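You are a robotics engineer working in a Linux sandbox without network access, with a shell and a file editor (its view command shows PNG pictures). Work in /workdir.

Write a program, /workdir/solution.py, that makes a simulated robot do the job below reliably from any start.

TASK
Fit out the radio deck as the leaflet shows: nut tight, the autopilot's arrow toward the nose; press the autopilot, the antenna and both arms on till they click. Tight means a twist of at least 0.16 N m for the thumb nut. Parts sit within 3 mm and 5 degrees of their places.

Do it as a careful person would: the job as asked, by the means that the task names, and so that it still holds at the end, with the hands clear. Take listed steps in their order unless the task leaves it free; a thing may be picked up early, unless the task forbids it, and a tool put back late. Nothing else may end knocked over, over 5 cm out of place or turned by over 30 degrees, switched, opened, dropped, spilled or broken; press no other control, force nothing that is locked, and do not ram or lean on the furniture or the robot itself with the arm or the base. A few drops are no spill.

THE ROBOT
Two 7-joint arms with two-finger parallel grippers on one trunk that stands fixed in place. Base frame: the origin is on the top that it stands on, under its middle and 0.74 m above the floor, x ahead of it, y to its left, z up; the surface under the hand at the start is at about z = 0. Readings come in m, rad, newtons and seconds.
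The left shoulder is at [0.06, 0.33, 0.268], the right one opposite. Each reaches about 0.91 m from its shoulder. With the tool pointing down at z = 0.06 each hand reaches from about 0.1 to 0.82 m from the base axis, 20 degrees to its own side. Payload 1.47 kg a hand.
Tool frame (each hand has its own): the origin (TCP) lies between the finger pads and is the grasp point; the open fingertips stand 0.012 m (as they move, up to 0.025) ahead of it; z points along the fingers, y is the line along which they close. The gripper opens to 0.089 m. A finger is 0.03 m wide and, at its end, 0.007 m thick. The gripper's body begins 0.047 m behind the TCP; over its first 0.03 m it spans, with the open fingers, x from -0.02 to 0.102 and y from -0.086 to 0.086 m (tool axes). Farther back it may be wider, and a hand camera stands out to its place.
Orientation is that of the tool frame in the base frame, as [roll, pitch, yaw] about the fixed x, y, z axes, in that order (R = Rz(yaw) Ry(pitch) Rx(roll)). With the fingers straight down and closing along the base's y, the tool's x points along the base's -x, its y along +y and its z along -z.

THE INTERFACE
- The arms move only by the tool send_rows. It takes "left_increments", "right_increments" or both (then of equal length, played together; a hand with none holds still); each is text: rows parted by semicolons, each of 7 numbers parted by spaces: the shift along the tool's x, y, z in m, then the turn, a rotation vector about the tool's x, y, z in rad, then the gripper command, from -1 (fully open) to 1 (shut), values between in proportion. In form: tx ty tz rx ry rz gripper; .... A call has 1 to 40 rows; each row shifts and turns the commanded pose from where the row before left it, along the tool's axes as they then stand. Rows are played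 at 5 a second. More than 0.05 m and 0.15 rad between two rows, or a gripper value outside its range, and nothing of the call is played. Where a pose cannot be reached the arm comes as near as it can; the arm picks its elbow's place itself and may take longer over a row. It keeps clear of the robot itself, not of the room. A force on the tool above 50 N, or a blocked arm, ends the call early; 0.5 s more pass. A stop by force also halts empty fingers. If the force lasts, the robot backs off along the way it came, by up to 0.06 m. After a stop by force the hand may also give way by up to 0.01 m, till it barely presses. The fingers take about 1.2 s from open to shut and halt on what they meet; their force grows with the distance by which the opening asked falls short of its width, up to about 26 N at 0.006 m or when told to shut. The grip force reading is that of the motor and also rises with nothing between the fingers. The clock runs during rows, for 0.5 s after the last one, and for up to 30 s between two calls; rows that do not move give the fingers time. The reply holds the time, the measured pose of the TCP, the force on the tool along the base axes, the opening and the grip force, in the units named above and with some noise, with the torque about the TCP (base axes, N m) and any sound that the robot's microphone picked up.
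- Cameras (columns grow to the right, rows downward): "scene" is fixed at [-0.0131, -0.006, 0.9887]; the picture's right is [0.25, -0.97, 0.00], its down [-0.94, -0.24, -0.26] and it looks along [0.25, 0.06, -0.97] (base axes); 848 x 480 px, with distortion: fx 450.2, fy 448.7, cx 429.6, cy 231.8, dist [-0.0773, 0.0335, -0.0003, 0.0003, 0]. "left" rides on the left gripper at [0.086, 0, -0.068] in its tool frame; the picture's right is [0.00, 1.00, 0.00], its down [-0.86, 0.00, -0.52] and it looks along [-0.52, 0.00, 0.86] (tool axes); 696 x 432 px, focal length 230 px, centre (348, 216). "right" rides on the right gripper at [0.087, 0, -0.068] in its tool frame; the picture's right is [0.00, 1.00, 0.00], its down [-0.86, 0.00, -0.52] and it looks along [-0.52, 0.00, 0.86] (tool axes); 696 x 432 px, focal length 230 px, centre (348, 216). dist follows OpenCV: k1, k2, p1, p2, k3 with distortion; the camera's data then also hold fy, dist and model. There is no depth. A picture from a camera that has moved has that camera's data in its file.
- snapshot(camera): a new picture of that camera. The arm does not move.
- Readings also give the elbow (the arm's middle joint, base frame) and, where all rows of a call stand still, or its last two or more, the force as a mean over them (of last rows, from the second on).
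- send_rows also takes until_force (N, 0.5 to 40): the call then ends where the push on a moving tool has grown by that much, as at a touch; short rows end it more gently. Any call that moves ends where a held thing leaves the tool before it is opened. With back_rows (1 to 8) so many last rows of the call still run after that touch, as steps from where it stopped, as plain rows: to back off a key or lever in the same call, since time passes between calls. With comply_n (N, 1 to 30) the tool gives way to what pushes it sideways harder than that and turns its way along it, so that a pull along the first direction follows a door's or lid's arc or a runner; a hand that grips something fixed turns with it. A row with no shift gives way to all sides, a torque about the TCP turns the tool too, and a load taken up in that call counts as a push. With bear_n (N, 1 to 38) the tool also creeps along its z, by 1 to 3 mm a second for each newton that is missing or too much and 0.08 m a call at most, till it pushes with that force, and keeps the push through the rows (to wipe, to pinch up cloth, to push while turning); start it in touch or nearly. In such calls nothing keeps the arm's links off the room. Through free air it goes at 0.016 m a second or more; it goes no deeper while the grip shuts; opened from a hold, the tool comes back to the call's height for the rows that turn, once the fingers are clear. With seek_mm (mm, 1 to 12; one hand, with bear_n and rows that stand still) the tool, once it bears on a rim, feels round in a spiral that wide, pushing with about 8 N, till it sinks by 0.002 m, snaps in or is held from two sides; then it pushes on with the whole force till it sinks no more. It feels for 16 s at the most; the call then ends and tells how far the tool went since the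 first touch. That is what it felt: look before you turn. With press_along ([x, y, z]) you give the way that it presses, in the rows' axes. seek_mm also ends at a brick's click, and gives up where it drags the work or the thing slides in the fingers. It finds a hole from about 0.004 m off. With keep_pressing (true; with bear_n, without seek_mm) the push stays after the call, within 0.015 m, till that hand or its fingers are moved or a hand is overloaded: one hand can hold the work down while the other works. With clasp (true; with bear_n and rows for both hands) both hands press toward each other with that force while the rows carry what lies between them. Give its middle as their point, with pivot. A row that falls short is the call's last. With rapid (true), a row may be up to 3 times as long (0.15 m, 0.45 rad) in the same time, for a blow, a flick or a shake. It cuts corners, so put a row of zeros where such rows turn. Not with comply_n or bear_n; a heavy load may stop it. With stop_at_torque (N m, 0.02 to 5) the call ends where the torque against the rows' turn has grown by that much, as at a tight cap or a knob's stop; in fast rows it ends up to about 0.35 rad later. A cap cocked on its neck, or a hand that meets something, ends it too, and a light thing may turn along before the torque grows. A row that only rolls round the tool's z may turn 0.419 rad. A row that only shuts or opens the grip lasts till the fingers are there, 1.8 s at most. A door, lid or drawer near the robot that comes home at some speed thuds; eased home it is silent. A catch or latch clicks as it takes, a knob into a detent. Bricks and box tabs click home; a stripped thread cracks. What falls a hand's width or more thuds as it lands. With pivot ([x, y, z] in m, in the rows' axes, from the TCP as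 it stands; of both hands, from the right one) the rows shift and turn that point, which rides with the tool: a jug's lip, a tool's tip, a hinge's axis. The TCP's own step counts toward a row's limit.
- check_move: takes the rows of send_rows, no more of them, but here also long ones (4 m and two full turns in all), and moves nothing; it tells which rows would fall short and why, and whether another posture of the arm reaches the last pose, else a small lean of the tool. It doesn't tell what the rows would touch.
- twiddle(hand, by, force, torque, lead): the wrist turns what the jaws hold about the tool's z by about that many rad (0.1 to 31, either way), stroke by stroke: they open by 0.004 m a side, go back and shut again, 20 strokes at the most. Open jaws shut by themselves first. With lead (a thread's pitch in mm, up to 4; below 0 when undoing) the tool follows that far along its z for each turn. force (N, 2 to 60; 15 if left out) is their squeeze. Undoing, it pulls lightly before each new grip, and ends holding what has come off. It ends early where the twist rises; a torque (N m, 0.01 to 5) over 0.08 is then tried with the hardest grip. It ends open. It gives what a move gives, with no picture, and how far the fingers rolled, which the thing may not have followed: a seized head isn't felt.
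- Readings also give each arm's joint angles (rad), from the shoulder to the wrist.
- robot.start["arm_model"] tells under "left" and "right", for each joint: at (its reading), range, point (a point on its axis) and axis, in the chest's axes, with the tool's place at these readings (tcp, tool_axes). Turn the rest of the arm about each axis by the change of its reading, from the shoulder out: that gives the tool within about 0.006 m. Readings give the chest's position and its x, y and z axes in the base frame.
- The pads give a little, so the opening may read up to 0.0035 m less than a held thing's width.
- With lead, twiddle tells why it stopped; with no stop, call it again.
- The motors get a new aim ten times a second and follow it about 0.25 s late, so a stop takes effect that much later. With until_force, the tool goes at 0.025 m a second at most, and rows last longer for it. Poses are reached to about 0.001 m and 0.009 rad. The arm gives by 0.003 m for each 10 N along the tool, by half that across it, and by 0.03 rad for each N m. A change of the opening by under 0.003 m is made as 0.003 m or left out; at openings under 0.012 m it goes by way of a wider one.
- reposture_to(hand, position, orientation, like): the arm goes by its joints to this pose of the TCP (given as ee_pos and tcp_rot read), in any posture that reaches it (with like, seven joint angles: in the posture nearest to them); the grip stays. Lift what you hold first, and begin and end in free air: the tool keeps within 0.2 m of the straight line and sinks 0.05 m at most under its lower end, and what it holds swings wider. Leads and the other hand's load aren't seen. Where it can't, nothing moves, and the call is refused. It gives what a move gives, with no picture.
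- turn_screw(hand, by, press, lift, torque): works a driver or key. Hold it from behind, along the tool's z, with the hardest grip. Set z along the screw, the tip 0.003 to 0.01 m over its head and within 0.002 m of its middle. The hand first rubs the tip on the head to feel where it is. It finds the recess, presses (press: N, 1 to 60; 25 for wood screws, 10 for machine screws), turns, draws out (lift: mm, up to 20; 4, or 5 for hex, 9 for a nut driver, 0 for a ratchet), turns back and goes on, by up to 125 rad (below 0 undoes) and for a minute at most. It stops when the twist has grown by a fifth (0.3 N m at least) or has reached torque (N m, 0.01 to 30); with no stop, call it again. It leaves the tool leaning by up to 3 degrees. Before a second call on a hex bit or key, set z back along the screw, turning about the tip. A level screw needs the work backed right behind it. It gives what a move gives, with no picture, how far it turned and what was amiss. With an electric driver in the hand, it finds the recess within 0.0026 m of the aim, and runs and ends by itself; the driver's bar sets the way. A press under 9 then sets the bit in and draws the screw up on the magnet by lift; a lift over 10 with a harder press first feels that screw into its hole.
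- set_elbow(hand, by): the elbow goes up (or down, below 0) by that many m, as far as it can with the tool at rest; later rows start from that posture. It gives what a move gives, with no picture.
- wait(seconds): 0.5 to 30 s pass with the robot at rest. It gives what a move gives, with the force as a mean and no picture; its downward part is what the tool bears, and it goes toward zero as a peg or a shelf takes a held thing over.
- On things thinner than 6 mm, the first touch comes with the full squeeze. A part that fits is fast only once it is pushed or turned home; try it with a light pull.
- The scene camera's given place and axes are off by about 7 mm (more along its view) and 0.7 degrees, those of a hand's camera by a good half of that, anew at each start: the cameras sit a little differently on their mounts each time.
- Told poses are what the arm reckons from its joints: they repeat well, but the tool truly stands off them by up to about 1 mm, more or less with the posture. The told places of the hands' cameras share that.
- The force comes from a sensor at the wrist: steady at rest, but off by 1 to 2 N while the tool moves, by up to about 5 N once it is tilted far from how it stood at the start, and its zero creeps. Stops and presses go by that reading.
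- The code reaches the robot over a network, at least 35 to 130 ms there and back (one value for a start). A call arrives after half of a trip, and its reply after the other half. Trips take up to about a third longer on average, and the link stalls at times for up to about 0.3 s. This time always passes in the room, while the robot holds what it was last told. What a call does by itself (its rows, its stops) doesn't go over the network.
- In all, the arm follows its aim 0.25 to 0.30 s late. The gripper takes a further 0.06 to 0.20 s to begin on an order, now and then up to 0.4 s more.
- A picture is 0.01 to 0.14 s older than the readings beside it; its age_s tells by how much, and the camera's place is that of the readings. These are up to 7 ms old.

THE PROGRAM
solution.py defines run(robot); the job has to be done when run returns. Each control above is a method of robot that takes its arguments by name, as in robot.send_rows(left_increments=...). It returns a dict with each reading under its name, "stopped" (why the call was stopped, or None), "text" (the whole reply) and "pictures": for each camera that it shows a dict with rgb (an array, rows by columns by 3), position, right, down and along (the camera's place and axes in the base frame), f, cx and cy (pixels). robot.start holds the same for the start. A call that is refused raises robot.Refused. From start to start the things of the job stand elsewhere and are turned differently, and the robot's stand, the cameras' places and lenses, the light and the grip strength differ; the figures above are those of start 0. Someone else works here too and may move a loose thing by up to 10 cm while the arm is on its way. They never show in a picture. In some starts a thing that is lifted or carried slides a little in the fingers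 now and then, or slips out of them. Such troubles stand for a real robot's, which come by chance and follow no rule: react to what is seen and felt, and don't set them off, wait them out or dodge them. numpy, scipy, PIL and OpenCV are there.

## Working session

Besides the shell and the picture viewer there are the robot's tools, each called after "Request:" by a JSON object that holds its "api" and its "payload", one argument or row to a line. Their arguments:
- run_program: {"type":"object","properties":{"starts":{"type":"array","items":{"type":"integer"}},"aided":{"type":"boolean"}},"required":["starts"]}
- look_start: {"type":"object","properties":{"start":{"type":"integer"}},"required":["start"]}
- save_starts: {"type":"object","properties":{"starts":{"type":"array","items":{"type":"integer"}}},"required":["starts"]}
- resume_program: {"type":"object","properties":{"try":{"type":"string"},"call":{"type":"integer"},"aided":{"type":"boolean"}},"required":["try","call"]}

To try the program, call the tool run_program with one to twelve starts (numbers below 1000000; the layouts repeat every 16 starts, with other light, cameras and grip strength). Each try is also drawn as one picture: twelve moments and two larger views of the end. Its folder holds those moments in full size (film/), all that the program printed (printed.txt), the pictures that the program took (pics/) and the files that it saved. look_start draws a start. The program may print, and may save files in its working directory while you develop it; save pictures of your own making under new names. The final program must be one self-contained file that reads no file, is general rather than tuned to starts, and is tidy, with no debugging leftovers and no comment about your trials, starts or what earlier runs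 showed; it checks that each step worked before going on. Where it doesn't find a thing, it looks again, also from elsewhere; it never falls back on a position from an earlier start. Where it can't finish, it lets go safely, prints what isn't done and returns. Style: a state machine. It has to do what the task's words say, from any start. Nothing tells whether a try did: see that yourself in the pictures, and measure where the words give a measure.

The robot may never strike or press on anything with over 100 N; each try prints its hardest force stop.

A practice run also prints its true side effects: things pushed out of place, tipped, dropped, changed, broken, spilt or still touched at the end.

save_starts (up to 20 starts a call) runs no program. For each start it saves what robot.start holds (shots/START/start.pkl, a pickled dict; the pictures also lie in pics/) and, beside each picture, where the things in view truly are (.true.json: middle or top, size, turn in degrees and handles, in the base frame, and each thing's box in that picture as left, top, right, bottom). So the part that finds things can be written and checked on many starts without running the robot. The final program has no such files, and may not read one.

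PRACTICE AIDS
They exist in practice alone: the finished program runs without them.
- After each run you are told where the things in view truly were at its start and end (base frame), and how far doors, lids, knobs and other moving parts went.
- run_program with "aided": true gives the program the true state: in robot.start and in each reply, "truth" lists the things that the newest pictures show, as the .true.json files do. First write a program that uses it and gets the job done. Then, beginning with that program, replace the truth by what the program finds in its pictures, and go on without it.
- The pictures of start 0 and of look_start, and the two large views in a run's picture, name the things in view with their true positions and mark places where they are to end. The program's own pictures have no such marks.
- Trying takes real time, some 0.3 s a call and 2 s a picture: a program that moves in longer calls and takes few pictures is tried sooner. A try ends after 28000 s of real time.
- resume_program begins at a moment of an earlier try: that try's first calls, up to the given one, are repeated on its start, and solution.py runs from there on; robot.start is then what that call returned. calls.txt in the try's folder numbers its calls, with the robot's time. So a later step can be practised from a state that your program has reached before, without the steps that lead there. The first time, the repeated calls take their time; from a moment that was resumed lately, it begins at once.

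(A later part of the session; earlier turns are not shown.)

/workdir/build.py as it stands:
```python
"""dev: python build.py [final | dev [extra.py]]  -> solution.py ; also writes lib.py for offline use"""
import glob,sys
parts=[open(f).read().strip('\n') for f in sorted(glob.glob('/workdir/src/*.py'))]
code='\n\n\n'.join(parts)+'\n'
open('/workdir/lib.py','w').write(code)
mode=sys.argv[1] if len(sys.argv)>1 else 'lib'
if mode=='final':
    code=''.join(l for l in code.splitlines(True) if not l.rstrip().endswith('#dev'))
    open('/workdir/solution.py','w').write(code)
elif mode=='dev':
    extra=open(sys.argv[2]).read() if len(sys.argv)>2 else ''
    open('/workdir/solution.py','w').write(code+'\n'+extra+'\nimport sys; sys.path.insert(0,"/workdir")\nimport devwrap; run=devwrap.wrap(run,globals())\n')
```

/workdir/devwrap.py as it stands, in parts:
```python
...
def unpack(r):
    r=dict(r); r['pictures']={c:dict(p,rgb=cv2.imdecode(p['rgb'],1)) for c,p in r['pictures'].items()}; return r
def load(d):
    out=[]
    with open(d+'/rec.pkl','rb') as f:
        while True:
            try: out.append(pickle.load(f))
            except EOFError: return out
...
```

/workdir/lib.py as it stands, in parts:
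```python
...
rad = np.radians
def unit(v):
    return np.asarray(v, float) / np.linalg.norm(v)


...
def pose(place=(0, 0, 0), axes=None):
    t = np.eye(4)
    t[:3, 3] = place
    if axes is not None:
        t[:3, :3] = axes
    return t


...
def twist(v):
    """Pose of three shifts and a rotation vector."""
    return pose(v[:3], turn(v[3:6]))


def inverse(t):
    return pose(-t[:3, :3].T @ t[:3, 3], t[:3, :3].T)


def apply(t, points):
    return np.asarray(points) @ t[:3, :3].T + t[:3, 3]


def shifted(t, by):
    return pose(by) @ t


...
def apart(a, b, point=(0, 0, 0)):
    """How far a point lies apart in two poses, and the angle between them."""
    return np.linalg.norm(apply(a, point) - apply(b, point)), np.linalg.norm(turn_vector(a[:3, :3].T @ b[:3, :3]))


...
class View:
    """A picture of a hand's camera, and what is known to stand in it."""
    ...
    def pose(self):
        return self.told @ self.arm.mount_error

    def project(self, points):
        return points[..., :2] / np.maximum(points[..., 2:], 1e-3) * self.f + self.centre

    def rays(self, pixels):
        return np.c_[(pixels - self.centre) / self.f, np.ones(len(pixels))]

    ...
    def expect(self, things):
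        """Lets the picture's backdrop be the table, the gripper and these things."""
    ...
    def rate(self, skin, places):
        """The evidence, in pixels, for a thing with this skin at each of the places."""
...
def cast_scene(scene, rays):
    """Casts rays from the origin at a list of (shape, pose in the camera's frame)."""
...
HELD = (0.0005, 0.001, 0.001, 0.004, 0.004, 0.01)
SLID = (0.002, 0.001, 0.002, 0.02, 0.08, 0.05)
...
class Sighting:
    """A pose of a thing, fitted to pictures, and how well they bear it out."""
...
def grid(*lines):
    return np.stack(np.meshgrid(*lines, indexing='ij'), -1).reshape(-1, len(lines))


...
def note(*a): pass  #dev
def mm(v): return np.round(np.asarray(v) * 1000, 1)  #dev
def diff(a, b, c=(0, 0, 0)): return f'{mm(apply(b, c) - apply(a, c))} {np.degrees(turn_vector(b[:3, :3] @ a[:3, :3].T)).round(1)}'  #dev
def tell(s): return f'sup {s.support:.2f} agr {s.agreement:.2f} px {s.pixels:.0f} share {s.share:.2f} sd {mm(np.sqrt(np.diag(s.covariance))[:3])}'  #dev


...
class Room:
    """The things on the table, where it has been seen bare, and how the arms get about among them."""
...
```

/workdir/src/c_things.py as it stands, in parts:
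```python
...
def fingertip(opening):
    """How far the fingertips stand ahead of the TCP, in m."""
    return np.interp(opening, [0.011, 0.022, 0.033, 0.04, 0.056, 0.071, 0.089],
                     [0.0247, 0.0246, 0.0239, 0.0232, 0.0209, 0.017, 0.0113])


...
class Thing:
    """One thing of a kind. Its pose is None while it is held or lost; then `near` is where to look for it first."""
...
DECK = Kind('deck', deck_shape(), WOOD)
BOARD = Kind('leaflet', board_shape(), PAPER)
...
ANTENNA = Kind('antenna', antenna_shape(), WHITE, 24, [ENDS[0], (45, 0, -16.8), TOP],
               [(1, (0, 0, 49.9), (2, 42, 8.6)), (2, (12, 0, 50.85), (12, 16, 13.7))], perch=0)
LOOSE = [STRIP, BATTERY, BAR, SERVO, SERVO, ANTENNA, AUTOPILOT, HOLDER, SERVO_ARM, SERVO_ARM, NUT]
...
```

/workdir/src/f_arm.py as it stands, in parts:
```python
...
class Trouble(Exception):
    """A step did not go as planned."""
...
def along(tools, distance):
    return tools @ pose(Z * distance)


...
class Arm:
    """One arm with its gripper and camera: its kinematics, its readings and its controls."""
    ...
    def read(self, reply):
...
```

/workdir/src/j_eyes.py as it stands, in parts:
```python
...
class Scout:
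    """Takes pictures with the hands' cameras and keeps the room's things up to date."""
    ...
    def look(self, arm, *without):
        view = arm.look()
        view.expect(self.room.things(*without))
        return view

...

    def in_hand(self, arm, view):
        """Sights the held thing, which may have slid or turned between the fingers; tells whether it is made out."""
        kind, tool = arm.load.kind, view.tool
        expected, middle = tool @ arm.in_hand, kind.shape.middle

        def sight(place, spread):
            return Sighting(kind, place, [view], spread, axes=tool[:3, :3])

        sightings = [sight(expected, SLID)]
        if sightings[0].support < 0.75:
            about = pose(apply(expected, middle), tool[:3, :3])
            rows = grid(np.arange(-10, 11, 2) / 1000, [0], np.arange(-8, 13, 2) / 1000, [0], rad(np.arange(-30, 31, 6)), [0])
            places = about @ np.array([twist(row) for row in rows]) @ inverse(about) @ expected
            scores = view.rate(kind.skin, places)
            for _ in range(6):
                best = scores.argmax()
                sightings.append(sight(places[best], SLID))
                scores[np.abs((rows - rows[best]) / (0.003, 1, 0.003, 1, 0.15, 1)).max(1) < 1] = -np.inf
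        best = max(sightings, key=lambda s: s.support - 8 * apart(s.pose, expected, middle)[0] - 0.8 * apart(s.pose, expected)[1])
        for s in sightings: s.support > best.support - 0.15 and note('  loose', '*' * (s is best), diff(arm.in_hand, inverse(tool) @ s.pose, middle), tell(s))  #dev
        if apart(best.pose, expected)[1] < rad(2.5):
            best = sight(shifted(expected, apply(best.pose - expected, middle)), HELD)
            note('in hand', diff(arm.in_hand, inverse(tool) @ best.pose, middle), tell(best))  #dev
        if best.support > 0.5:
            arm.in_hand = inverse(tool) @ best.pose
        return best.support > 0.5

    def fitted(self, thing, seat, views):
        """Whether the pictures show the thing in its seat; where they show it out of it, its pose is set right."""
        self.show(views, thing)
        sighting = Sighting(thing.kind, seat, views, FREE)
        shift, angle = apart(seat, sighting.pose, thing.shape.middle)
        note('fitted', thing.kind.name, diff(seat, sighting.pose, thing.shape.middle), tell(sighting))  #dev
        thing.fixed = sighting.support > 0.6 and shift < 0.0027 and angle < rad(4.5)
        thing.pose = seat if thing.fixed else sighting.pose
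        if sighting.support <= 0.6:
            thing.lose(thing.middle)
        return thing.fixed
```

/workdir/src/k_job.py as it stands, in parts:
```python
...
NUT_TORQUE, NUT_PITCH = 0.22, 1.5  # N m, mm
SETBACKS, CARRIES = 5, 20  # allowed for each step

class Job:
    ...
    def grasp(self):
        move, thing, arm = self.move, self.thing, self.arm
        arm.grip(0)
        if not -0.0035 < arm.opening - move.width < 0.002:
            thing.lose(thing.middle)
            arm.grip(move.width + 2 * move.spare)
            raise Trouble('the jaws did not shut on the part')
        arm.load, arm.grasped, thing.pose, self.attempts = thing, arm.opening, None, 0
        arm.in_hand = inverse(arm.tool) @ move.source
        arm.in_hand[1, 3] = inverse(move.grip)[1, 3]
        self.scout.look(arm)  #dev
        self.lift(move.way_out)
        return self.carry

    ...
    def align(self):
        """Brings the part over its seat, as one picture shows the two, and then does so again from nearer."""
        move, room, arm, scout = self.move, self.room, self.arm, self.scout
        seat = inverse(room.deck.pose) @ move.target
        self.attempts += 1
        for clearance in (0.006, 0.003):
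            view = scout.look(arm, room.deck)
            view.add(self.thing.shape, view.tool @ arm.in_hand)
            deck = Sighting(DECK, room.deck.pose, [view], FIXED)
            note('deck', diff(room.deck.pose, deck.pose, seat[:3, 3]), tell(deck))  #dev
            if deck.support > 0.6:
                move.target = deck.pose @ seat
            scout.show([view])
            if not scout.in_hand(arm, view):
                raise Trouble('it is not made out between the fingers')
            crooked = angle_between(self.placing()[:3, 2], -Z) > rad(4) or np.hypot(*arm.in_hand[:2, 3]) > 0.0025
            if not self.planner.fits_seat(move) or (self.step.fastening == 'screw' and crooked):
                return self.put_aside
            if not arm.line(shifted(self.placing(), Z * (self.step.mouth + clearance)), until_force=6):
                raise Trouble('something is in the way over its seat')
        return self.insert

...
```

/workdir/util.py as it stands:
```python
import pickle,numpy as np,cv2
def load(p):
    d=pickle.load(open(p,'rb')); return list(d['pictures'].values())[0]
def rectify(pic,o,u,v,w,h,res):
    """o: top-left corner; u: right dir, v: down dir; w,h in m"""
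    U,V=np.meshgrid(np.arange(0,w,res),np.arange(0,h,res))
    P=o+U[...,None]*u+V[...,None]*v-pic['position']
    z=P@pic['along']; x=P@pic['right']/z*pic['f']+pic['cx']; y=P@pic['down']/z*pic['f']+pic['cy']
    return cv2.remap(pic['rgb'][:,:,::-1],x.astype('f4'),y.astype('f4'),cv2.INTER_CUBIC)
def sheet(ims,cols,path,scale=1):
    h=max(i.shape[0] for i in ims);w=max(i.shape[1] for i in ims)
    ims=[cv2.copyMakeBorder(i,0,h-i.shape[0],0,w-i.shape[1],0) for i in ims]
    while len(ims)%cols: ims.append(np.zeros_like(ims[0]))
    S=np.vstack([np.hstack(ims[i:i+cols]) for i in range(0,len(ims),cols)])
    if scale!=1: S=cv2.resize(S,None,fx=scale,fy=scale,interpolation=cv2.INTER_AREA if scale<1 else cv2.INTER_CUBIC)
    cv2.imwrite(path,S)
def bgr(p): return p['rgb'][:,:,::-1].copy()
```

```bash
cd /workdir && cat > dev/handviews.py <<'E'
from devtools import *
KINDS={k.name:k for k in [DECK,BOARD,*LOOSE]}
def hand_views(a):
    c=devwrap.load('/workdir/runs/'+a)
    class R: start=devwrap.unpack(c[0][2])
    arms={h:Arm(R,h) for h in('left','right')}; room=Room(list(arms.values())); K=dict(KINDS,stand=room.stand.kind)
    for rec in pickle.load(open(f'/workdir/cache/hand_{a}.pkl','rb')):
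        arm=arms[rec['arm']]; arm.mount_error,arm.table_tone,arm.opening=rec['mount_error'],rec['tone'],rec['opening']
        r=c[rec['n']][2]; v=View(devwrap.unpack(r)['pictures'][arm.name],arm); v.expect([Thing(K[n],p) for n,p in rec['things']]); v.n=rec['n']; v.truth=r.get('truth')
        arm.load=Thing(K[rec['kind']]); arm.in_hand=rec['in_hand']; arm.grasped=arm.opening
        yield arm,v,rec,room
def truth_of(v,kind,place):
    if not v.truth: return None
    m=apply(place,kind.shape.middle); return min(v.truth,key=lambda t:np.linalg.norm(np.array(t.get('centre',[9,9,9]))-m))
E
cat > dev/t_hand2.py <<'E'
from dev.handviews import *
for a in sys.argv[1:]:
  for arm,view,rec,room in hand_views(a):
    kind,tool=arm.load.kind,view.tool; expected,middle=tool@arm.in_hand,kind.shape.middle
    sight=lambda p,s:Sighting(kind,p,[view],s,axes=tool[:3,:3])
    s0=sight(expected,SLID); S=[]
    about=along(tool,fingertip(arm.opening)-0.008)
    rows=grid(np.arange(-10,11,2)/1000,[0],np.arange(-8,13,2)/1000,[0],rad(np.arange(-42,43,6)),[0])
    places=about@np.array([twist(r) for r in rows])@inverse(about)@expected; scores=view.rate(kind.skin,places)
    for _ in range(6):
        b=scores.argmax(); S.append(sight(places[b],SLID)); scores[np.abs((rows-rows[b])/(0.003,1,0.003,1,0.15,1)).max(1)<1]=-np.inf
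    s1=max(S,key=lambda s:s.merit)
    def d(s):
        t=truth_of(view,kind,expected); e='' if not t else f' err {mm(apply(s.pose,middle)-t["centre"]).round(0)} tilt {np.degrees(np.arccos(s.pose[2,2])):.0f}/{t["tilt"]}'
        return f'{diff(arm.in_hand,inverse(tool)@s.pose,middle)} s{s.support:.2f} a{s.agreement:.2f}{e}'
    sh,an=apart(s0.pose,s1.pose,middle); sh0,an0=apart(s0.pose,expected,middle)
    if ((sh>0.0015 or an>rad(4)) and s1.merit>s0.merit) or sh0>0.002 or an0>rad(3) or s0.support<0.75: print(a[1:3],a[9:],view.n,kind.name,'|',d(s0),'|',d(s1) if sh>0.0015 or an>rad(4) else 'same')
E
(./py dev/t_hand2.py 018_start5 018_start6 018_start7 018_start8 > /tmp/o1 2>&1 & ./py dev/t_hand2.py 018_start4 018_start17 015_start0 015_start1 015_start2 015_start3 > /tmp/o2 2>&1; wait); cat /tmp/o1 /tmp/o2 | sed 's/  */ /g; s/\[ /[/g; s/\. / /g'
```

```text
18 5 53 servo | [1.2 0.2 -1.1] [-1.2 0.8 1.4] s0.48 a0.16 err [-4 0 6.] tilt 2/30 | [4 0.5 9.3] [0.5 27.9 0.1] s0.72 a0.56 err [-1 -0 -5.] tilt 28/30
18 5 56 servo | [0.7 0.2 -0.7] [-1.2 0.9 1.5] s0.48 a0.16 err [-5 0 5.] tilt 2/30 | [3.6 0.5 10.6] [0.3 32.5 0.2] s0.72 a0.58 err [-2 -0 -6.] tilt 33/30
18 5 59 servo | [1.2 0.3 -0.5] [-0.9 3.2 1.3] s0.38 a0.12 err [-2 5 5.] tilt 3/30 | [5.3 0.6 5.7] [0.6 30.6 -0.3] s0.89 a0.50 err [-0 1 -2.] tilt 31/30
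18 5 98 clamp bar | [-0.4 1.1 -0.1] [0.2 0.6 -0.2] s0.74 a0.42 err [1 0 0.] tilt 1/0 | [0.6 1.1 -1.7] [0.3 1.8 -0.1] s0.79 a0.41 err [1 1 2.] tilt 2/0
18 5 144 thumb nut | [-2 0.6 1.4] [0.1 1.9 0.1] s1.00 a0.47 err [-0 2 -2.] tilt 2/0 | [-3.1 0.6 2.5] [0.2 1.4 0.2] s1.00 a0.48 err [-1 3 -3.] tilt 2/0
18 5 164 thumb nut | [-2.1 0.6 1.4] [0.1 1.8 -0.1] s1.00 a0.47 err [-1 2 -1.] tilt 2/0 | same
18 5 182 thumb nut | [-1.9 0.6 1.5] [0.3 2 -0.2] s1.00 a0.47 err [-1 1 -2.] tilt 2/0 | same
18 5 232 servo arm | [-0.2 -0.1 -0.3] [0 0.8 1.8] s0.78 a-0.21 err [1 -0 1.] tilt 1/0 | [-1.9 0.1 12.7] [-0.1 29.4 0.7] s0.81 a-0.21 err [1 2 -12.] tilt 30/0
18 5 254 battery | [-0.6 0.8 0 ] [0.4 -0.4 0.2] s0.80 a0.34 err [-1 0 -0.] tilt 0/0 | [6.9 0.4 13.7] [0.3 25 0.3] s0.81 a0.54 err [-1 1 -16.] tilt 25/0
18 5 256 battery | [-1.4 -0.2 0.7] [0.1 -0.8 -0.3] s0.67 a0.31 err [-2 1 -1.] tilt 1/0 | [15 0.3 9.7] [-0.3 29.5 1.8] s0.78 a0.47 err [7 0 -17.] tilt 29/0
18 5 277 battery | [-0.3 -0 0.2] [0.1 -0.1 0 ] s0.73 a0.44 err [-0 1 -1.] tilt 0/0 | same
18 5 304 autopilot | [0.4 0 -0.5] [-0.1 1.2 -0.4] s0.75 a0.38 err [0 -0 0.] tilt 1/0 | [-3.9 -0.5 3.2] [-0.2 -0.6 -0.6] s0.75 a0.43 err [-4 0 -3.] tilt 1/0
18 5 334 antenna | [-2.1 0.5 2.6] [0 0.9 -0.4] s1.00 a-0.15 err [-2 2 -0.] tilt 1/0 | [-8.4 0.4 7.8] [0.1 0.5 -0.3] s0.72 a-0.12 err [-9 6 0.] tilt 1/0
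18 6 120 thumb nut | [-1.8 0.4 1.2] [0.1 1.7 -0.1] s1.00 a0.47 err [-2 2 -1.] tilt 2/0 | [-3.1 0.5 2.4] [0 1.1 -0 ] s1.00 a0.49 err [-3 3 -3.] tilt 1/0
18 6 142 servo arm | [-0 0.4 0.1] [0 0.6 0.3] s0.97 a0.04 err [0 0 1.] tilt 1/0 | [-1.8 0.5 1.8] [0 -0.4 0.5] s1.00 a0.05 err [0 -1 -1.] tilt 0/0
18 6 163 servo arm | [0 0.1 -0.2] [0 0 1.7] s0.74 a-0.13 err [0 1 0.] tilt 0/0 | [-12.4 0.1 9.1] [-0 -29.6 -0.1] s0.78 a-0.08 err [0 13 -9.] tilt 29/0
18 6 187 battery | [-0.9 -0.2 0.5] [0 -0.7 0 ] s0.80 a0.35 err [-2 0 -1.] tilt 1/0 | [1.5 -0 4.8] [0.1 8.2 -0.6] s0.76 a0.46 err [-2 -0 -6.] tilt 8/0
18 6 228 antenna | [-0 0.5 2.2] [0.6 -3.1 -0.1] s0.95 a0.26 err [-0 0 0.] tilt 89/89 | [-0.4 0.7 2.6] [0.6 7.1 -0.4] s0.97 a0.26 err [-0 0 -0.] tilt 89/89
18 6 279 antenna | [1.4 0.3 -3.4] [0.2 -3.8 0.5] s0.91 a0.51 err [-1 -0 -0.] tilt 4/1 | [-11.7 0.5 -8.5] [0.3 -37.2 0.7] s0.95 a0.58 err [-13 -8 -2.] tilt 37/1
18 6 281 antenna | [-0.1 -0 -0.4] [-0 -1.1 -0.2] s0.87 a0.53 err [-1 -1 -0.] tilt 1/4 | [-2.6 0.1 2.3] [0.1 -2.7 -0.3] s0.91 a0.58 err [-2 -1 -4.] tilt 2/4
18 7 146 servo arm | [0.7 -0 0.7] [-0 -0.4 0.5] s0.81 a0.20 err [-1 1 -1.] tilt 0/0 | [-1 0.2 1 ] [0 4.9 0.1] s0.93 a0.21 err [-1 3 -1.] tilt 5/0
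18 7 148 servo arm | [0.4 -0.1 -0.5] [-0 -0.8 -0 ] s0.97 a0.23 err [-1 1 0.] tilt 1/0 | [2.8 -0.2 -3.2] [-0 1.4 -0.3] s1.00 a0.22 err [-1 -2 3.] tilt 1/0
18 7 169 servo arm | [0.1 -0.1 -0.2] [0 -0.9 0.3] s0.93 a0.17 err [-1 1 -0.] tilt 1/1 | [-1.6 -0 1.6] [0 -2 0.5] s0.93 a0.18 err [-1 2 -2.] tilt 2/1
18 7 240 antenna | [-1.3 0.2 1.8] [0 0.5 -0.1] s0.98 a-0.16 err [-2 -1 -0.] tilt 0/0 | [8.1 0.1 8.9] [0.1 0.1 -0.6] s0.59 a-0.07 err [-0 0 -12.] tilt 0/0
18 8 107 thumb nut | [-1.2 0.2 1.7] [-0 2.1 -0.1] s1.00 a0.50 err [-2 2 -2.] tilt 2/0 | [-3.1 0.1 3.6] [0 1.7 -0.1] s1.00 a0.52 err [-4 3 -4.] tilt 2/0
18 8 137 servo arm | [0.5 -0.1 0.9] [-0 0.3 -0.2] s0.88 a-0.02 err [-2 -2 -1.] tilt 0/0 | [2.6 0.1 10.9] [-0 43 0.3] s0.82 a0.34 err [-1 -0 -11.] tilt 43/0
18 8 200 battery | [-1.3 0.3 0.4] [0.2 0 0.2] s0.75 a0.26 err [-1 0 0.] tilt 0/0 | [0.5 0 6.3] [-0 9.9 0.1] s0.89 a0.35 err [-2 1 -6.] tilt 10/0
18 8 202 battery | [-0.6 -0.1 0.5] [-0.3 -0.2 0.2] s0.75 a0.37 err [-2 1 -0.] tilt 1/0 | same
18 8 223 autopilot | [-0.5 -0.1 0.2] [-0.1 1 -1 ] s0.77 a0.45 err [-1 1 -1.] tilt 1/0 | [-2.9 -0.3 1.8] [-0.2 -0.1 -1.2] s0.78 a0.47 err [-3 1 -3.] tilt 1/0
18 4 69 clamp bar | [0.9 0.5 0.5] [0.3 -0.8 -0.3] s0.86 a0.32 err [-1 1 -2.] tilt 1/0 | [1.8 0.4 -1 ] [-0 0.6 -0.5] s0.86 a0.32 err [-1 0 0.] tilt 1/0
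18 4 102 thumb nut | [0.9 0 -0.6] [-0 -2.8 -0.3] s0.92 a0.52 err [-0 0 2.] tilt 3/1 | [-0.5 0.3 1.5] [0.1 17 0.1] s0.98 a0.55 err [-0 0 -1.] tilt 17/1
18 4 154 servo arm | [0.5 -0.2 -0.4] [0.2 -0 0.3] s0.62 a-0.11 err [-1 0 -0.] tilt 0/0 | [6.1 -0.8 5.3] [0.3 44.6 -1.1] s0.71 a0.14 err [-0 -5 -6.] tilt 45/0
18 4 174 servo arm | [0.5 0.3 0.5] [0.1 0.1 -0.1] s0.85 a-0.28 err [-1 1 -0.] tilt 0/1 | [4 -0.5 8.6] [0.3 44.2 -0.7] s0.89 a-0.29 err [-0 -2 -8.] tilt 44/1
18 4 198 battery | [-1 -0 0.4] [-0.2 -0.7 0.1] s0.64 a0.33 err [-2 1 -0.] tilt 1/0 | same
18 4 214 autopilot | [-1 0.5 5.4] [0.2 6.9 -0.1] s0.90 a0.56 err [0 1 0.] tilt 7/6 | same
18 4 216 autopilot | [0 -0 0.] [0 0.4 0.1] s0.75 a0.52 err [-0 0 0.] tilt 0/1 | [6.8 -0.7 -5.7] [0.5 4.5 1.3] s0.78 a0.43 err [-6 -0 7.] tilt 4/1
18 17 48 servo | [-0.4 0.2 0.4] [0.1 -2.1 -0.4] s0.39 a0.29 err [-1 0 3.] tilt 2/3 | [2.8 0 0.4] [0 2.4 -0.8] s0.87 a0.34 err [-2 -2 1.] tilt 2/3
15 0 69 clamp bar | [0.8 0.7 -0.1] [0.2 -0.1 -0.2] s0.97 a0.53 | [1.8 0.7 -1.5] [0.1 1 -0.3] s1.00 a0.50
15 0 108 servo arm | [0.1 0.6 0.2] [0 -0.4 0.5] s0.97 a0.23 | [0.2 0.7 -1.4] [0.1 5.8 0.4] s1.00 a0.25
15 0 169 autopilot | [-1.1 -0.3 0.6] [-0.3 0.8 -0.1] s0.86 a0.34 | [0.1 -0.1 -0.6] [-0.2 1.8 0.2] s0.89 a0.34
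15 1 57 servo | [0.9 0.5 0.1] [0 0.1 -0 ] s0.90 a0.39 | [0.5 0.4 10.1] [0.1 24 0.4] s1.00 a0.53
15 1 108 servo | [0.7 0.4 2.8] [0.2 3.1 0.5] s0.91 a0.50 | same
15 1 165 servo arm | [-0.1 0.3 0.4] [0 -0.3 0.1] s0.83 a-0.07 | [-1.1 -0.3 14 ] [0 42.7 -0.2] s0.76 a0.06
15 2 33 servo | [0.6 -0.4 0 ] [-0.1 0 -0.7] s0.72 a0.12 | same
15 2 54 servo | [0.1 0.1 -0 ] [0.2 0.1 -0.2] s0.67 a0.20 | [-1.9 -0.4 8.3] [-0.5 26.1 0.9] s0.67 a0.35
15 2 131 servo arm | [0.2 -0.1 0.1] [-0 -0.4 -1.3] s0.74 a-0.17 | [-3.3 0.3 11.2] [-0.1 39.6 0.8] s0.73 a-0.21
15 2 133 servo arm | [0.3 0.1 0.1] [-0 -1.9 -0.3] s0.57 a-0.18 | [-7.5 0.3 9.7] [-0 12.7 1.1] s0.60 a-0.16
15 2 153 battery | [0.6 -0.6 0 ] [-0.4 0.3 -0.6] s0.82 a0.19 | [8.2 -0.3 13.7] [0.1 26.9 -0.4] s0.95 a0.36
15 2 155 battery | [-0.8 0.1 0.5] [-0.4 -0.3 0.3] s0.77 a0.27 | [1.1 0.3 10.1] [0.4 13.5 0.2] s0.85 a0.54
15 2 202 antenna | [0.4 -0.4 0.4] [-0.1 -0.5 0.7] s0.58 a-0.48 | [7.6 0 10.5] [-0 6.3 0.2] s0.44 a-0.28
15 3 33 servo | [-0.7 0.8 0.4] [0.2 0.2 -0.8] s0.67 a0.10 | [1 0.3 12.1] [-0.3 42.6 0.8] s0.49 a0.21
```

```bash
cd /workdir && cat > dev/t_imprint.py <<'E'
from dev.handviews import *
def ridges(view):
    logs=np.log(cv2.GaussianBlur(view.rgb,(0,0),0.9)+20)
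    gx,gy=(cv2.Sobel(logs,-1,*o,scale=1/8) for o in((1,0),(0,1)))
    power=(gx**2+gy**2).sum(2)
    return np.dstack([(gx**2-gy**2).sum(2),2*(gx*gy).sum(2)])/(cv2.dilate(power,np.ones((5,5)))+0.025**2)[...,None]
class Imprint:
    def __init__(s,view,shape,place):
        field=ridges(view); strength=np.linalg.norm(field,axis=2)
        pix=np.argwhere(strength>0.55)[:,::-1].astype(float); t=inverse(view.pose)@place
        probes=pix+np.array([(0,0),(1.5,0),(-1.5,0),(0,1.5),(0,-1.5)])[:,None]
        depth=cast_scene([(shape,t)],view.rays(probes.reshape(-1,2)))[0].reshape(5,-1)
        depth=np.where(np.isfinite(depth[0]),depth[0],depth.min(0)); ok=np.isfinite(depth); pix,depth=pix[ok],depth[ok]
        probes=pix+np.array([(3,3),(3,-3),(-3,3),(-3,-3)])[:,None]
        g=cast_scene([(view.gripper,inverse(view.pose)@view.tool)],view.rays(probes.reshape(-1,2)))[0].reshape(4,-1).min(0)
        ok=~np.isfinite(g); pix,depth=pix[ok],depth[ok]
        k=slice(None,None,len(pix)//400+1); pix,depth=pix[k],depth[k]
        s.pix=pix; s.points=apply(inverse(view.tool)@view.pose,view.rays(pix)*depth[:,None]); s.dirs=field[pix[:,1].astype(int),pix[:,0].astype(int)]
    def rate(s,view,field,motions):
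        t=(inverse(view.pose)@view.tool@motions).astype('f4'); seen=s.points.astype('f4')@t[:,:3,:3].transpose(0,2,1)+t[:,None,:3,3]
        got=cv2.remap(field,view.project(seen).astype('f4'),None,cv2.INTER_LINEAR)
        return np.maximum((got*s.dirs).sum(2),0).sum(1)/(s.dirs**2).sum()
def slides(rows,pivot):
    t=np.tile(np.eye(4),(len(rows),1,1)); c,s_=np.cos(rows[:,2]),np.sin(rows[:,2])
    t[:,0,0]=t[:,2,2]=c; t[:,0,2]=s_; t[:,2,0]=-s_; t[:,0,3]=rows[:,0]; t[:,2,3]=rows[:,1]+pivot
    return t@pose(-Z*pivot)
if __name__=='__main__':
 for a in sys.argv[1:]:
  c=devwrap.load('runs/'+a); last=None
  for arm,view,rec,room in hand_views(a):
    kind=arm.load.kind
    ref=max(n for n in range(view.n) if c[n][0]=='snapshot' and c[n-1][0]=='send_rows' and c[n-1][1].get(arm.name+'_increments','').endswith(' 1.000000') and ';' not in c[n-1][1].get(arm.name+'_increments') and 'until_force' not in c[n-1][1])
    if ref!=last:
        last=ref; R=View(devwrap.unpack(c[ref][2])['pictures'][arm.name],arm); h0=arm.in_hand; imp=Imprint(R,kind.shape,R.tool@h0)
        t0=truth_of(type('v',(),{'truth':c[ref][2].get('truth')}),kind,R.tool@h0); bias=inverse(R.tool)[:3,:3]@(np.array(t0['centre'])-apply(R.tool@h0,kind.shape.middle))
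    else: continue
    field=ridges(view); piv=fingertip(arm.opening)-0.008
    rows=grid(np.arange(-10,10.1,.7)/1000,np.arange(-7,14,.7)/1000,rad(np.arange(-42,43,3)))
    sc=imp.rate(view,field,slides(rows,piv)); 
    def refine(row):
        for k in (0.5,0.25,0.12):
            r=row+grid(*[(-2,-1,0,1,2)]*3)*(0.0007,0.0007,rad(3))*k; s=imp.rate(view,field,slides(r,piv)); row=r[s.argmax()]
        return row,s.max()
    row,best=max((refine(rows[i]) for i in np.argsort(-sc)[:8]),key=lambda e:e[1])
    null=imp.rate(view,field,np.eye(4)[None])[0]; m=slides(row[None],piv)[0]
    t=truth_of(view,kind,view.tool@h0); true=apply(inverse(view.tool),t['centre'])-bias-apply(h0,kind.shape.middle)
    print(a[9:],view.n,kind.name,len(imp.points),f'null {null:.2f} best {best:.2f}',mm(apply(m@h0-h0,kind.shape.middle))[::2],f'{np.degrees(row[2]):.0f}° true',mm(true)[::2].round(0),f'tilt {np.degrees(np.arccos((view.tool@h0)[2,2])):.0f}>{t["tilt"]}')
E
(./py dev/t_imprint.py 018_start5 018_start6 018_start17 > /tmp/o1 2>&1 & ./py dev/t_imprint.py 018_start4 018_start7 018_start8 > /tmp/o2 2>&1; wait); cat /tmp/o1 /tmp/o2 | sed 's/  */ /g; s/\[ /[/g; s/\. / /g'
```

```text
5 33 servo 314 null 0.71 best 0.70 [0.1 -0.1] 0° true [-1 0.] tilt 0>0
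5 53 servo 287 null 0.34 best 0.47 [0.6 -14.6] -39° true [6 4.] tilt 0>30
5 74 servo 343 null 0.61 best 0.61 [0.1 -0.1] 0° true [-1 -0.] tilt 0>0
5 98 clamp bar 282 null 0.68 best 0.68 [-0.1 0.6] -1° true [-0 1.] tilt 0>0
5 121 thumb nut 359 null 0.42 best 0.48 [-1.2 -0.5] -7° true [-0 1.] tilt 0>1
5 144 thumb nut 364 null 0.60 best 0.61 [-2.1 1.7] -1° true [0 -0.] tilt 0>0
5 164 thumb nut 361 null 0.67 best 0.67 [-2.3 1.9] -1° true [-0 0.] tilt 0>0
5 182 thumb nut 384 null 0.57 best 0.60 [-4.1 3.4] -2° true [-0 -0.] tilt 0>0
5 210 servo arm 130 null 0.64 best 0.63 [-1.6 1.6] -1° true [1 -1.] tilt 0>1
5 232 servo arm 118 null 0.50 best 0.54 [17.8 -7.3] 43° true [0 -0.] tilt 0>0
5 254 battery 395 null 0.64 best 0.70 [2.9 11 ] 17° true [-0 0.] tilt 0>0
5 275 battery 383 null 0.59 best 0.59 [-0 0.2] 0° true [-0 1.] tilt 0>0
5 302 autopilot 309 null 0.77 best 0.76 [-0 0.] 0° true [0 0.] tilt 0>0
5 334 antenna 344 null 0.58 best 0.64 [-1.9 2.4] 1° true [0 0.] tilt 0>0
6 33 servo 291 null 0.73 best 0.72 [-0.1 0.2] 0° true [1 0.] tilt 0>0
6 53 servo 346 null 0.66 best 0.66 [0.1 -0.1] 0° true [0 0.] tilt 0>0
6 72 clamp bar 378 null 0.68 best 0.67 [3.3 5.3] 9° true [0 1.] tilt 0>0
6 87 clamp bar 240 null 0.72 best 0.71 [0.1 -0.1] 0° true [1 0.] tilt 0>0
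6 105 thumb nut 328 null 0.60 best 0.59 [-0.4 0.4] 0° true [-0 0.] tilt 0>0
6 120 thumb nut 337 null 0.61 best 0.65 [-4.1 3.6] -2° true [0 0.] tilt 0>0
6 142 servo arm 167 null 0.46 best 0.45 [-1.6 1.5] -1° true [-1 0.] tilt 0>0
6 163 servo arm 186 null 0.54 best 0.53 [-1.1 1.1] -1° true [1 -0.] tilt 0>0
6 185 battery 340 null 0.49 best 0.61 [4.3 9.7] 18° true [-0 0.] tilt 0>0
6 207 autopilot 319 null 0.70 best 0.70 [-2 1.9] -1° true [1 0.] tilt 0>0
6 228 antenna 368 null 0.32 best 0.45 [-4.2 6.9] 7° true [-1 2.] tilt 90>89
6 264 antenna 347 null 0.65 best 0.65 [-0 0.] 0° true [1 -0.] tilt 70>70
6 279 antenna 393 null 0.59 best 0.59 [1.3 -0.4] 2° true [-0 -0.] tilt 0>1
17 48 servo 345 null 0.23 best 0.59 [0.8 2 ] -3° true [2 2.] tilt 0>3
4 33 servo 288 null 0.61 best 0.61 [-0 0.] 0° true [0 -0.] tilt 0>0
4 51 servo 369 null 0.62 best 0.61 [-0 0.] 0° true [-0 -0.] tilt 0>0
4 69 clamp bar 291 null 0.41 best 0.40 [-0 0.] 0° true [0 -0.] tilt 0>0
4 87 thumb nut 357 null 0.54 best 0.54 [-0.1 0.1] 0° true [-0 -0.] tilt 60>59
4 102 thumb nut 361 null 0.49 best 0.49 [0.2 -0.9] -4° true [1 0.] tilt 0>1
4 130 thumb nut 384 null 0.12 best 0.53 [-1.5 -0.5] -1° true [-0 -2.] tilt 0>0
4 152 servo arm 175 null 0.64 best 0.63 [-0 0.] 0° true [0 0.] tilt 0>0
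4 174 servo arm 133 null 0.43 best 0.44 [0.1 -0.3] 2° true [-1 -0.] tilt 0>1
4 196 battery 330 null 0.64 best 0.63 [-0 0.] 0° true [0 0.] tilt 0>0
4 214 autopilot 310 null 0.18 best 0.76 [-1.9 6.4] 6° true [-1 6.] tilt 0>6
4 237 antenna 350 null 0.54 best 0.55 [0.3 -0.9] -0° true [-0 -0.] tilt 69>69
7 33 servo 340 null 0.65 best 0.65 [0.1 -0.1] 0° true [0 -0.] tilt 0>0
7 51 servo 306 null 0.80 best 0.78 [-0.3 0.4] 0° true [0 -0.] tilt 0>0
7 69 clamp bar 312 null 0.69 best 0.69 [-0 -0.] 0° true [0 0.] tilt 0>0
7 99 thumb nut 359 null 0.76 best 0.76 [-0 0.] 0° true [-0 -0.] tilt 0>1
7 124 thumb nut 319 null 0.54 best 0.54 [-0 -0.] 0° true [1 0.] tilt 0>0
7 146 servo arm 194 null 0.42 best 0.47 [-5.6 -7.7] 42° true [-1 -1.] tilt 0>0
7 167 servo arm 190 null 0.35 best 0.34 [0.1 -0.1] 0° true [-1 -0.] tilt 0>1
7 189 battery 388 null 0.69 best 0.68 [-0 0.] 0° true [1 -0.] tilt 0>0
7 220 autopilot 371 null 0.65 best 0.64 [-0 0.] 0° true [-2 0.] tilt 0>0
7 240 antenna 310 null 0.50 best 0.51 [-2 2.4] 2° true [-0 1.] tilt 0>0
8 33 servo 305 null 0.79 best 0.78 [0.1 -0.1] 0° true [-0 -1.] tilt 0>0
8 53 servo 320 null 0.78 best 0.78 [0.1 -0.1] 0° true [0 -0.] tilt 0>0
8 74 clamp bar 370 null 0.88 best 0.88 [0.1 -0.1] 0° true [-0 0.] tilt 0>0
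8 89 clamp bar 331 null 0.70 best 0.69 [-0 0.1] 0° true [0 0.] tilt 0>0
8 107 thumb nut 359 null 0.48 best 0.52 [-3.6 3.6] 2° true [1 -0.] tilt 0>0
8 137 servo arm 90 null 0.49 best 0.49 [-4.1 4.8] -12° true [-0 -0.] tilt 0>0
8 153 servo arm 197 null 0.64 best 0.64 [-0.1 0.2] 0° true [0 0.] tilt 0>0
8 178 servo arm 118 null 0.48 best 0.48 [-0 0.] 0° true [0 0.] tilt 0>0
8 200 battery 364 null 0.74 best 0.74 [-0.1 0.1] 0° true [-0 0.] tilt 0>0
8 221 autopilot 368 null 0.76 best 0.75 [-0.1 0.1] 0° true [0 1.] tilt 0>0
8 250 antenna 375 null 0.62 best 0.62 [-0.1 0.1] 0° true [-1 0.] tilt 0>0
```

```bash
cd /workdir && ./py - <<'E'
s=open('src/j_eyes.py').read(); i=s.index('    def in_hand('); k=s.index('    def fitted(')
s=s[:i]+'''    def in_hand(self, arm, view):
        """Sights the held thing, which may have sunk and turned between the fingers; tells whether it is surely made out."""
        kind, tool = arm.load.kind, view.tool
        expected, pinch = tool @ arm.in_hand, along(tool, fingertip(arm.opening) - 0.006)

        def sight(place, spread):
            return Sighting(kind, place, [view], spread, axes=tool[:3, :3])

        best = first = sight(expected, SLID)
        if first.support < 0.75:
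            rows = grid(np.arange(-6, 7, 2) / 1000, np.arange(-2, 13, 2) / 1000, rad(np.arange(-40, 41, 5)))
            places = np.array([shifted(pinch @ twist([x, 0, 0, 0, angle, 0]), -Z * drop) for x, drop, angle in rows])
            places = places @ inverse(pinch) @ expected
            scores = view.rate(kind.skin, places)
            for _ in range(8):
                k = scores.argmax()
                best = max(best, sight(places[k], SLID), key=lambda s: s.support - (0 if s is first else 0.18))
                scores[np.abs((rows - rows[k]) / (0.003, 0.003, 0.13)).max(1) < 1] = -np.inf
        turned = apart(best.pose, expected)[1]
        note('  loose', diff(arm.in_hand, inverse(tool) @ best.pose, kind.shape.middle), tell(best), '' if best is first else f'first {first.support:.2f}')  #dev
        if turned < rad(2.5):
            best = sight(shifted(expected, apply(best.pose - expected, kind.shape.middle)), HELD)
        if best.support < 0.5:
            return False
        # The picture tells little of the distance along its ray: take the one that is likeliest for a thing that sinks.
        slide = apply(best.pose @ inverse(expected), pinch[:3, 3]) - pinch[:3, 3]
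        ray, weights = unit(apply(expected, kind.shape.middle) - view.pose[:3, 3]), np.array([1, 1, 0.2])
        place = shifted(best.pose, -ray * (weights * ray @ slide) / (weights * ray @ ray))
        note('in hand', diff(arm.in_hand, inverse(tool) @ place, kind.shape.middle), f'sup {best.support:.2f}')  #dev
        arm.in_hand = inverse(tool) @ place
        return turned < rad(12)

'''+s[k:]
open('src/j_eyes.py','w').write(s)
E
./py build.py dev; cat > dev/t_hand3.py <<'E'
from dev.handviews import *
import collections
E=collections.defaultdict(list)
for a in sys.argv[1:]:
  c=devwrap.load('runs/'+a); last=None
  for arm,view,rec,room in hand_views(a):
    kind=arm.load.kind
    ref=max(n for n in range(view.n) if c[n][0]=='send_rows' and c[n][1].get(arm.name+'_increments','').endswith(' 1.000000') and ';' not in c[n][1].get(arm.name+'_increments') and 'until_force' not in c[n][1])
    if ref!=last: h0=arm.in_hand
    else: arm.in_hand=h
    last=ref; ok=Scout(room).in_hand(arm,view); h=arm.in_hand; sh,an=apart(h,h0,kind.shape.middle)
    t=truth_of(view,kind,view.tool@h)
    if t and not(kind is ANTENNA and t['tilt']>10): E[kind.name].append(view.tool[:3,:3].T@(apply(view.tool@h,kind.shape.middle)-t['centre']))
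    if sh>0.0016 or an>rad(2) or not ok: print(a[1:3],a[9:],view.n,kind.name,ok,diff(h0,h,kind.shape.middle),'' if not t else f'err {mm(apply(view.tool@h,kind.shape.middle)-t["centre"]).round(0)} tilt {np.degrees(np.arccos((view.tool@h)[2,2])):.0f}/{t["tilt"]}')
for k,v in E.items(): print(k,len(v),mm(np.mean(v,0)),mm(np.std(v,0)))
E
(./py dev/t_hand3.py 018_start5 018_start6 018_start7 018_start8 018_start4 018_start17 > /tmp/o1 2>&1 & ./py dev/t_hand3.py 015_start0 015_start1 015_start2 015_start3 > /tmp/o2 2>&1; wait); cat /tmp/o1 /tmp/o2 | sed 's/  */ /g; s/\[ /[/g; s/\. / /g'
```

```text
18 5 53 servo False [6.8 0.5 5.1] [0.3 26.3 0.2] err [1 -0 -1.] tilt 26/30
18 5 56 servo False [9.1 0.7 3.2] [0.5 37.7 -0.2] err [4 -0 1.] tilt 38/30
18 5 59 servo False [7.5 0.7 3.5] [0.5 30.6 -0.4] err [1 -1 1.] tilt 31/30
18 6 228 antenna True [-0 0.5 2.2] [0.6 -3.1 -0.1] err [-0 0 0.] tilt 89/89
18 6 279 antenna True [-1.2 0.3 -0.4] [0.2 -3.8 0.5] err [-2 -1 -4.] tilt 4/1
18 6 281 antenna True [-1.1 0.4 0 ] [0.2 -3.8 0.5] err [-1 -1 -5.] tilt 0/4
18 4 102 thumb nut True [-0.2 0.1 0.5] [-0 -2.8 -0.3] err [-0 1 0.] tilt 3/1
18 4 214 autopilot True [0.6 0.4 3.9] [0.2 6.9 -0.1] err [-1 0 2.] tilt 7/6
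18 4 216 autopilot True [0.6 0.4 3.9] [0.2 7 -0 ] err [-1 0 2.] tilt 0/1
18 17 48 servo False [2.9 0.2 9.6] [0.1 21.1 -0.1] err [0 2 -7.] tilt 21/3
servo 24 [-0.3 -0.2 0.4] [1.4 0.5 1.6]
clamp bar 12 [-0.9 0.2 0.6] [0.9 0.7 0.8]
thumb nut 20 [-1 -0.2 0.3] [1.1 0.5 0.9]
servo arm 21 [-0.9 0.1 0.1] [0.8 0.8 0.8]
battery 13 [-0.8 -0.4 0.5] [0.9 0.5 0.6]
autopilot 10 [0.3 0.1 -0.6] [0.9 0.5 0.8]
antenna 8 [-0.6 -0.6 0.4] [1.8 0.5 1.5]
15 0 129 servo arm True [0.1 0.1 0.5] [0 -0.2 2.6] 
15 0 131 servo arm True [0.1 0.3 0.5] [0 -0.2 2.5] 
15 1 108 servo True [1.1 0.4 2.4] [0.2 3.1 0.5] 
15 1 110 servo True [1.1 0.4 2.4] [0.2 3.1 0.5] 
```

```bash
cd /workdir && ./py - <<'E'
s=open('src/j_eyes.py').read()
a=s[s.index("            scores = view.rate(kind.skin, places)\n            for _ in range(8)"):s.index("        turned = apart(best.pose")]
s=s.replace(a,'''            scores, others = view.rate(kind.skin, places), []
            for _ in range(8):
                k = scores.argmax()
                others.append(sight(places[k], SLID))
                scores[np.abs((rows - rows[k]) / (0.003, 0.003, 0.13)).max(1) < 1] = -np.inf
            other = max(others, key=lambda s: s.support - 0.4 * apart(s.pose, expected)[1])
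            best = other if other.support > first.support + 0.18 else first
''').replace("'' if best is first else f'first {first.support:.2f}')","f'sd turn {np.degrees(np.sqrt(best.covariance[4, 4])):.1f}', '' if best is first else f'first {first.support:.2f}')")
open('src/j_eyes.py','w').write(s)
E
./py build.py dev; sed -i 's/^E=collections/N=[]; lib.note=lambda *a:N.append(" ".join(map(str,a)))\nE=collections/; s/t\["tilt"\]}.)$/&; print("     ",N[-2][-60:])/' dev/t_hand3.py
(./py dev/t_hand3.py 018_start5 018_start6 > /tmp/o1 2>&1 & ./py dev/t_hand3.py 018_start4 018_start17 015_start1  > /tmp/o2 2>&1; wait); cat /tmp/o1 /tmp/o2 | sed 's/  */ /g; s/\[ /[/g; s/\. / /g' | grep -v "^[a-z]"
```

```text
18 5 53 servo False [6.8 0.5 5.1] [0.3 26.3 0.2] err [1 -0 -1.] tilt 26/30
 5 px 2979 share 1.00 sd [0.5 0.3 0.6] sd turn 0.4 first 0.48
18 5 56 servo False [6.8 0.5 5.1] [0.3 26.3 0.2] err [1 -0 -1.] tilt 26/30
 5 px 2980 share 1.00 sd [0.5 0.3 0.6] sd turn 0.4 first 0.48
18 5 59 servo False [7.5 0.7 3.5] [0.5 30.6 -0.4] err [1 -1 1.] tilt 31/30
 0 px 2999 share 1.00 sd [0.4 0.3 0.5] sd turn 0.4 first 0.38
18 6 228 antenna True [-0 0.5 2.2] [0.6 -3.1 -0.1] err [-0 0 0.] tilt 89/89
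 95 agr 0.26 px 2996 share 0.96 sd [0.5 0.2 0.6] sd turn 4.0 
18 6 279 antenna True [-1.2 0.3 -0.4] [0.2 -3.8 0.5] err [-2 -1 -4.] tilt 4/1
 91 agr 0.51 px 5748 share 1.00 sd [1.4 0.5 0.4] sd turn 2.9 
18 6 281 antenna True [-1.1 0.4 0 ] [0.2 -3.8 0.5] err [-1 -1 -5.] tilt 0/4
 89 agr 0.58 px 5464 share 1.00 sd [1.3 0.5 0.5] sd turn 2.9 
18 4 102 thumb nut True [-0.2 0.1 0.5] [-0 -2.8 -0.3] err [-0 1 0.] tilt 3/1
 92 agr 0.52 px 2585 share 1.00 sd [1.2 0.3 0.7] sd turn 3.4 
18 4 214 autopilot True [0.6 0.4 3.9] [0.2 6.9 -0.1] err [-1 0 2.] tilt 7/6
 90 agr 0.56 px 7396 share 1.00 sd [0.3 0.2 0.3] sd turn 0.5 
18 4 216 autopilot True [0.6 0.4 3.9] [0.2 7 -0 ] err [-1 0 2.] tilt 0/1
 71 agr 0.52 px 7440 share 1.00 sd [0.6 0.1 0.5] sd turn 0.6 
18 17 48 servo False [2.9 0.2 9.6] [0.1 21.1 -0.1] err [0 2 -7.] tilt 21/3
 3 px 4272 share 1.00 sd [0.4 0.6 0.4] sd turn 1.3 first 0.39
15 1 108 servo True [1.1 0.4 2.4] [0.2 3.1 0.5] 
 91 agr 0.50 px 3136 share 1.00 sd [0.4 0.3 0.5] sd turn 0.4 
15 1 110 servo True [1.1 0.4 2.4] [0.2 3.1 0.5] 
 89 agr 0.51 px 3134 share 0.99 sd [0.4 0.3 0.4] sd turn 0.4 
```

```bash
cd /workdir && ./py - <<'E'
s=open('src/j_eyes.py').read()
a=s[s.index("            scores, others = view.rate(kind.skin, places), []"):s.index("            other = max(others")]
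s=s.replace(a,'''            scores, others = view.rate(kind.skin, places), [sight(shifted(expected, -Z * drop), SLID) for drop in (0.003, 0.006)]
            for _ in range(7):
                k = scores.argmax()
                others.append(sight(places[k], SLID))
                scores[np.abs((rows - rows[k]) / (0.003, 0.003, 0.13)).max(1) < 1] = -np.inf
''').replace("        if turned < rad(2.5):","        if turned < max(rad(2.5), 2.5 * np.sqrt(best.covariance[4, 4])):")
open('src/j_eyes.py','w').write(s)
s=open('src/k_job.py').read()
s=s.replace("""            if not scout.in_hand(arm, view):
                raise Trouble('it is not made out between the fingers')
""","""            if not scout.in_hand(arm, view):
                return self.put_aside
""").replace("        self.scout.look(arm)  #dev\n","").replace("SETBACKS, CARRIES = 5, 20","SETBACKS, CARRIES = 7, 14")
open('src/k_job.py','w').write(s)
E
./py build.py dev
./py dev/t_hand3.py 018_start17 | sed 's/  */ /g; s/\[ /[/g; s/\. / /g'; cat dev/t_plan.py | head -30
```

```text
18 17 48 servo True [1.5 0.2 1.8] [0.1 -2.6 -0.3] err [-1 -0 0.] tilt 3/3
 8 px 5308 share 1.00 sd [0.3 0.1 0.3] sd turn 0.3 first 0.39
servo 1 [0.4 0.7 -0.7] [0 0 0.]
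from devtools import *
import traceback
cal=pickle.load(open('dev/cal.pkl','rb')); S=surveys()
K={k.name:k for k in LOOSE+[DECK,BOARD]}
def setup(s):
    arms,V=views(S[s]); arms['left'].mount_error=twist(cal[s][0][:6]); A=[arms['left'],arms['right']]
    room=Room(A)
    for n,p in pickle.load(open(f'dev/found{s}.pkl','rb')):
        if n=='deck': room.deck.pose=p
        elif n=='leaflet': room.boards.append(Thing(BOARD,p))
        elif n in K: next(t for t in room.loose if t.kind is K[n] and t.pose is None).pose=p
    for v in V: v.expect(room.things())
    room.chart(V); return A,room,V
def desc(m):
    t=m.source@m.grip; g=m.target@m.grip
    return f"{m.arm.name[0]} c{m.cost:.1f} w{m.width*1000:.0f} tilt{np.degrees(np.arccos(-t[2,2].clip(-1,1))):.0f}>{np.degrees(np.arccos(-g[2,2].clip(-1,1))):.0f} tip{(apply(m.grip,(0,0,fingertip(m.width)))*1000).round()} sp{m.spare*1000:.1f}/{m.release*1000:.1f}"+(f" out{(m.way_out*1000).round()}" if m.way_out.any() else '')+('' if m.final else f" via {m.target[:2,3].round(2)} up{m.target[2,2]:.1f}")
if __name__=='__main__':
  for s in map(int,sys.argv[1].split(',')):
    A,room,V=setup(s); print('START',s,len(room.clutter))
    for st in STEPS:
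        th=next(t for t in room.loose if t.kind is st.kind and not t.fixed); seat=room.deck.pose@st.seat; out=[]; t0=time.time()
        try:
            for k in range(4):
                m=Planner(room,A,th,st).next_move(); out.append(desc(m)); th.pose=m.target
                if m.final: break
        except Trouble as e: out.append('TROUBLE '+str(e))
        th.pose=seat; th.fixed=True
        if len(sys.argv)>2 or len(out)>1 or 'TROUBLE' in out[0] or 'out' in out[0] or m.cost>4.5: print(f'  {st.name[:14]:14s} {time.time()-t0:.1f}s',' | '.join(out))
```

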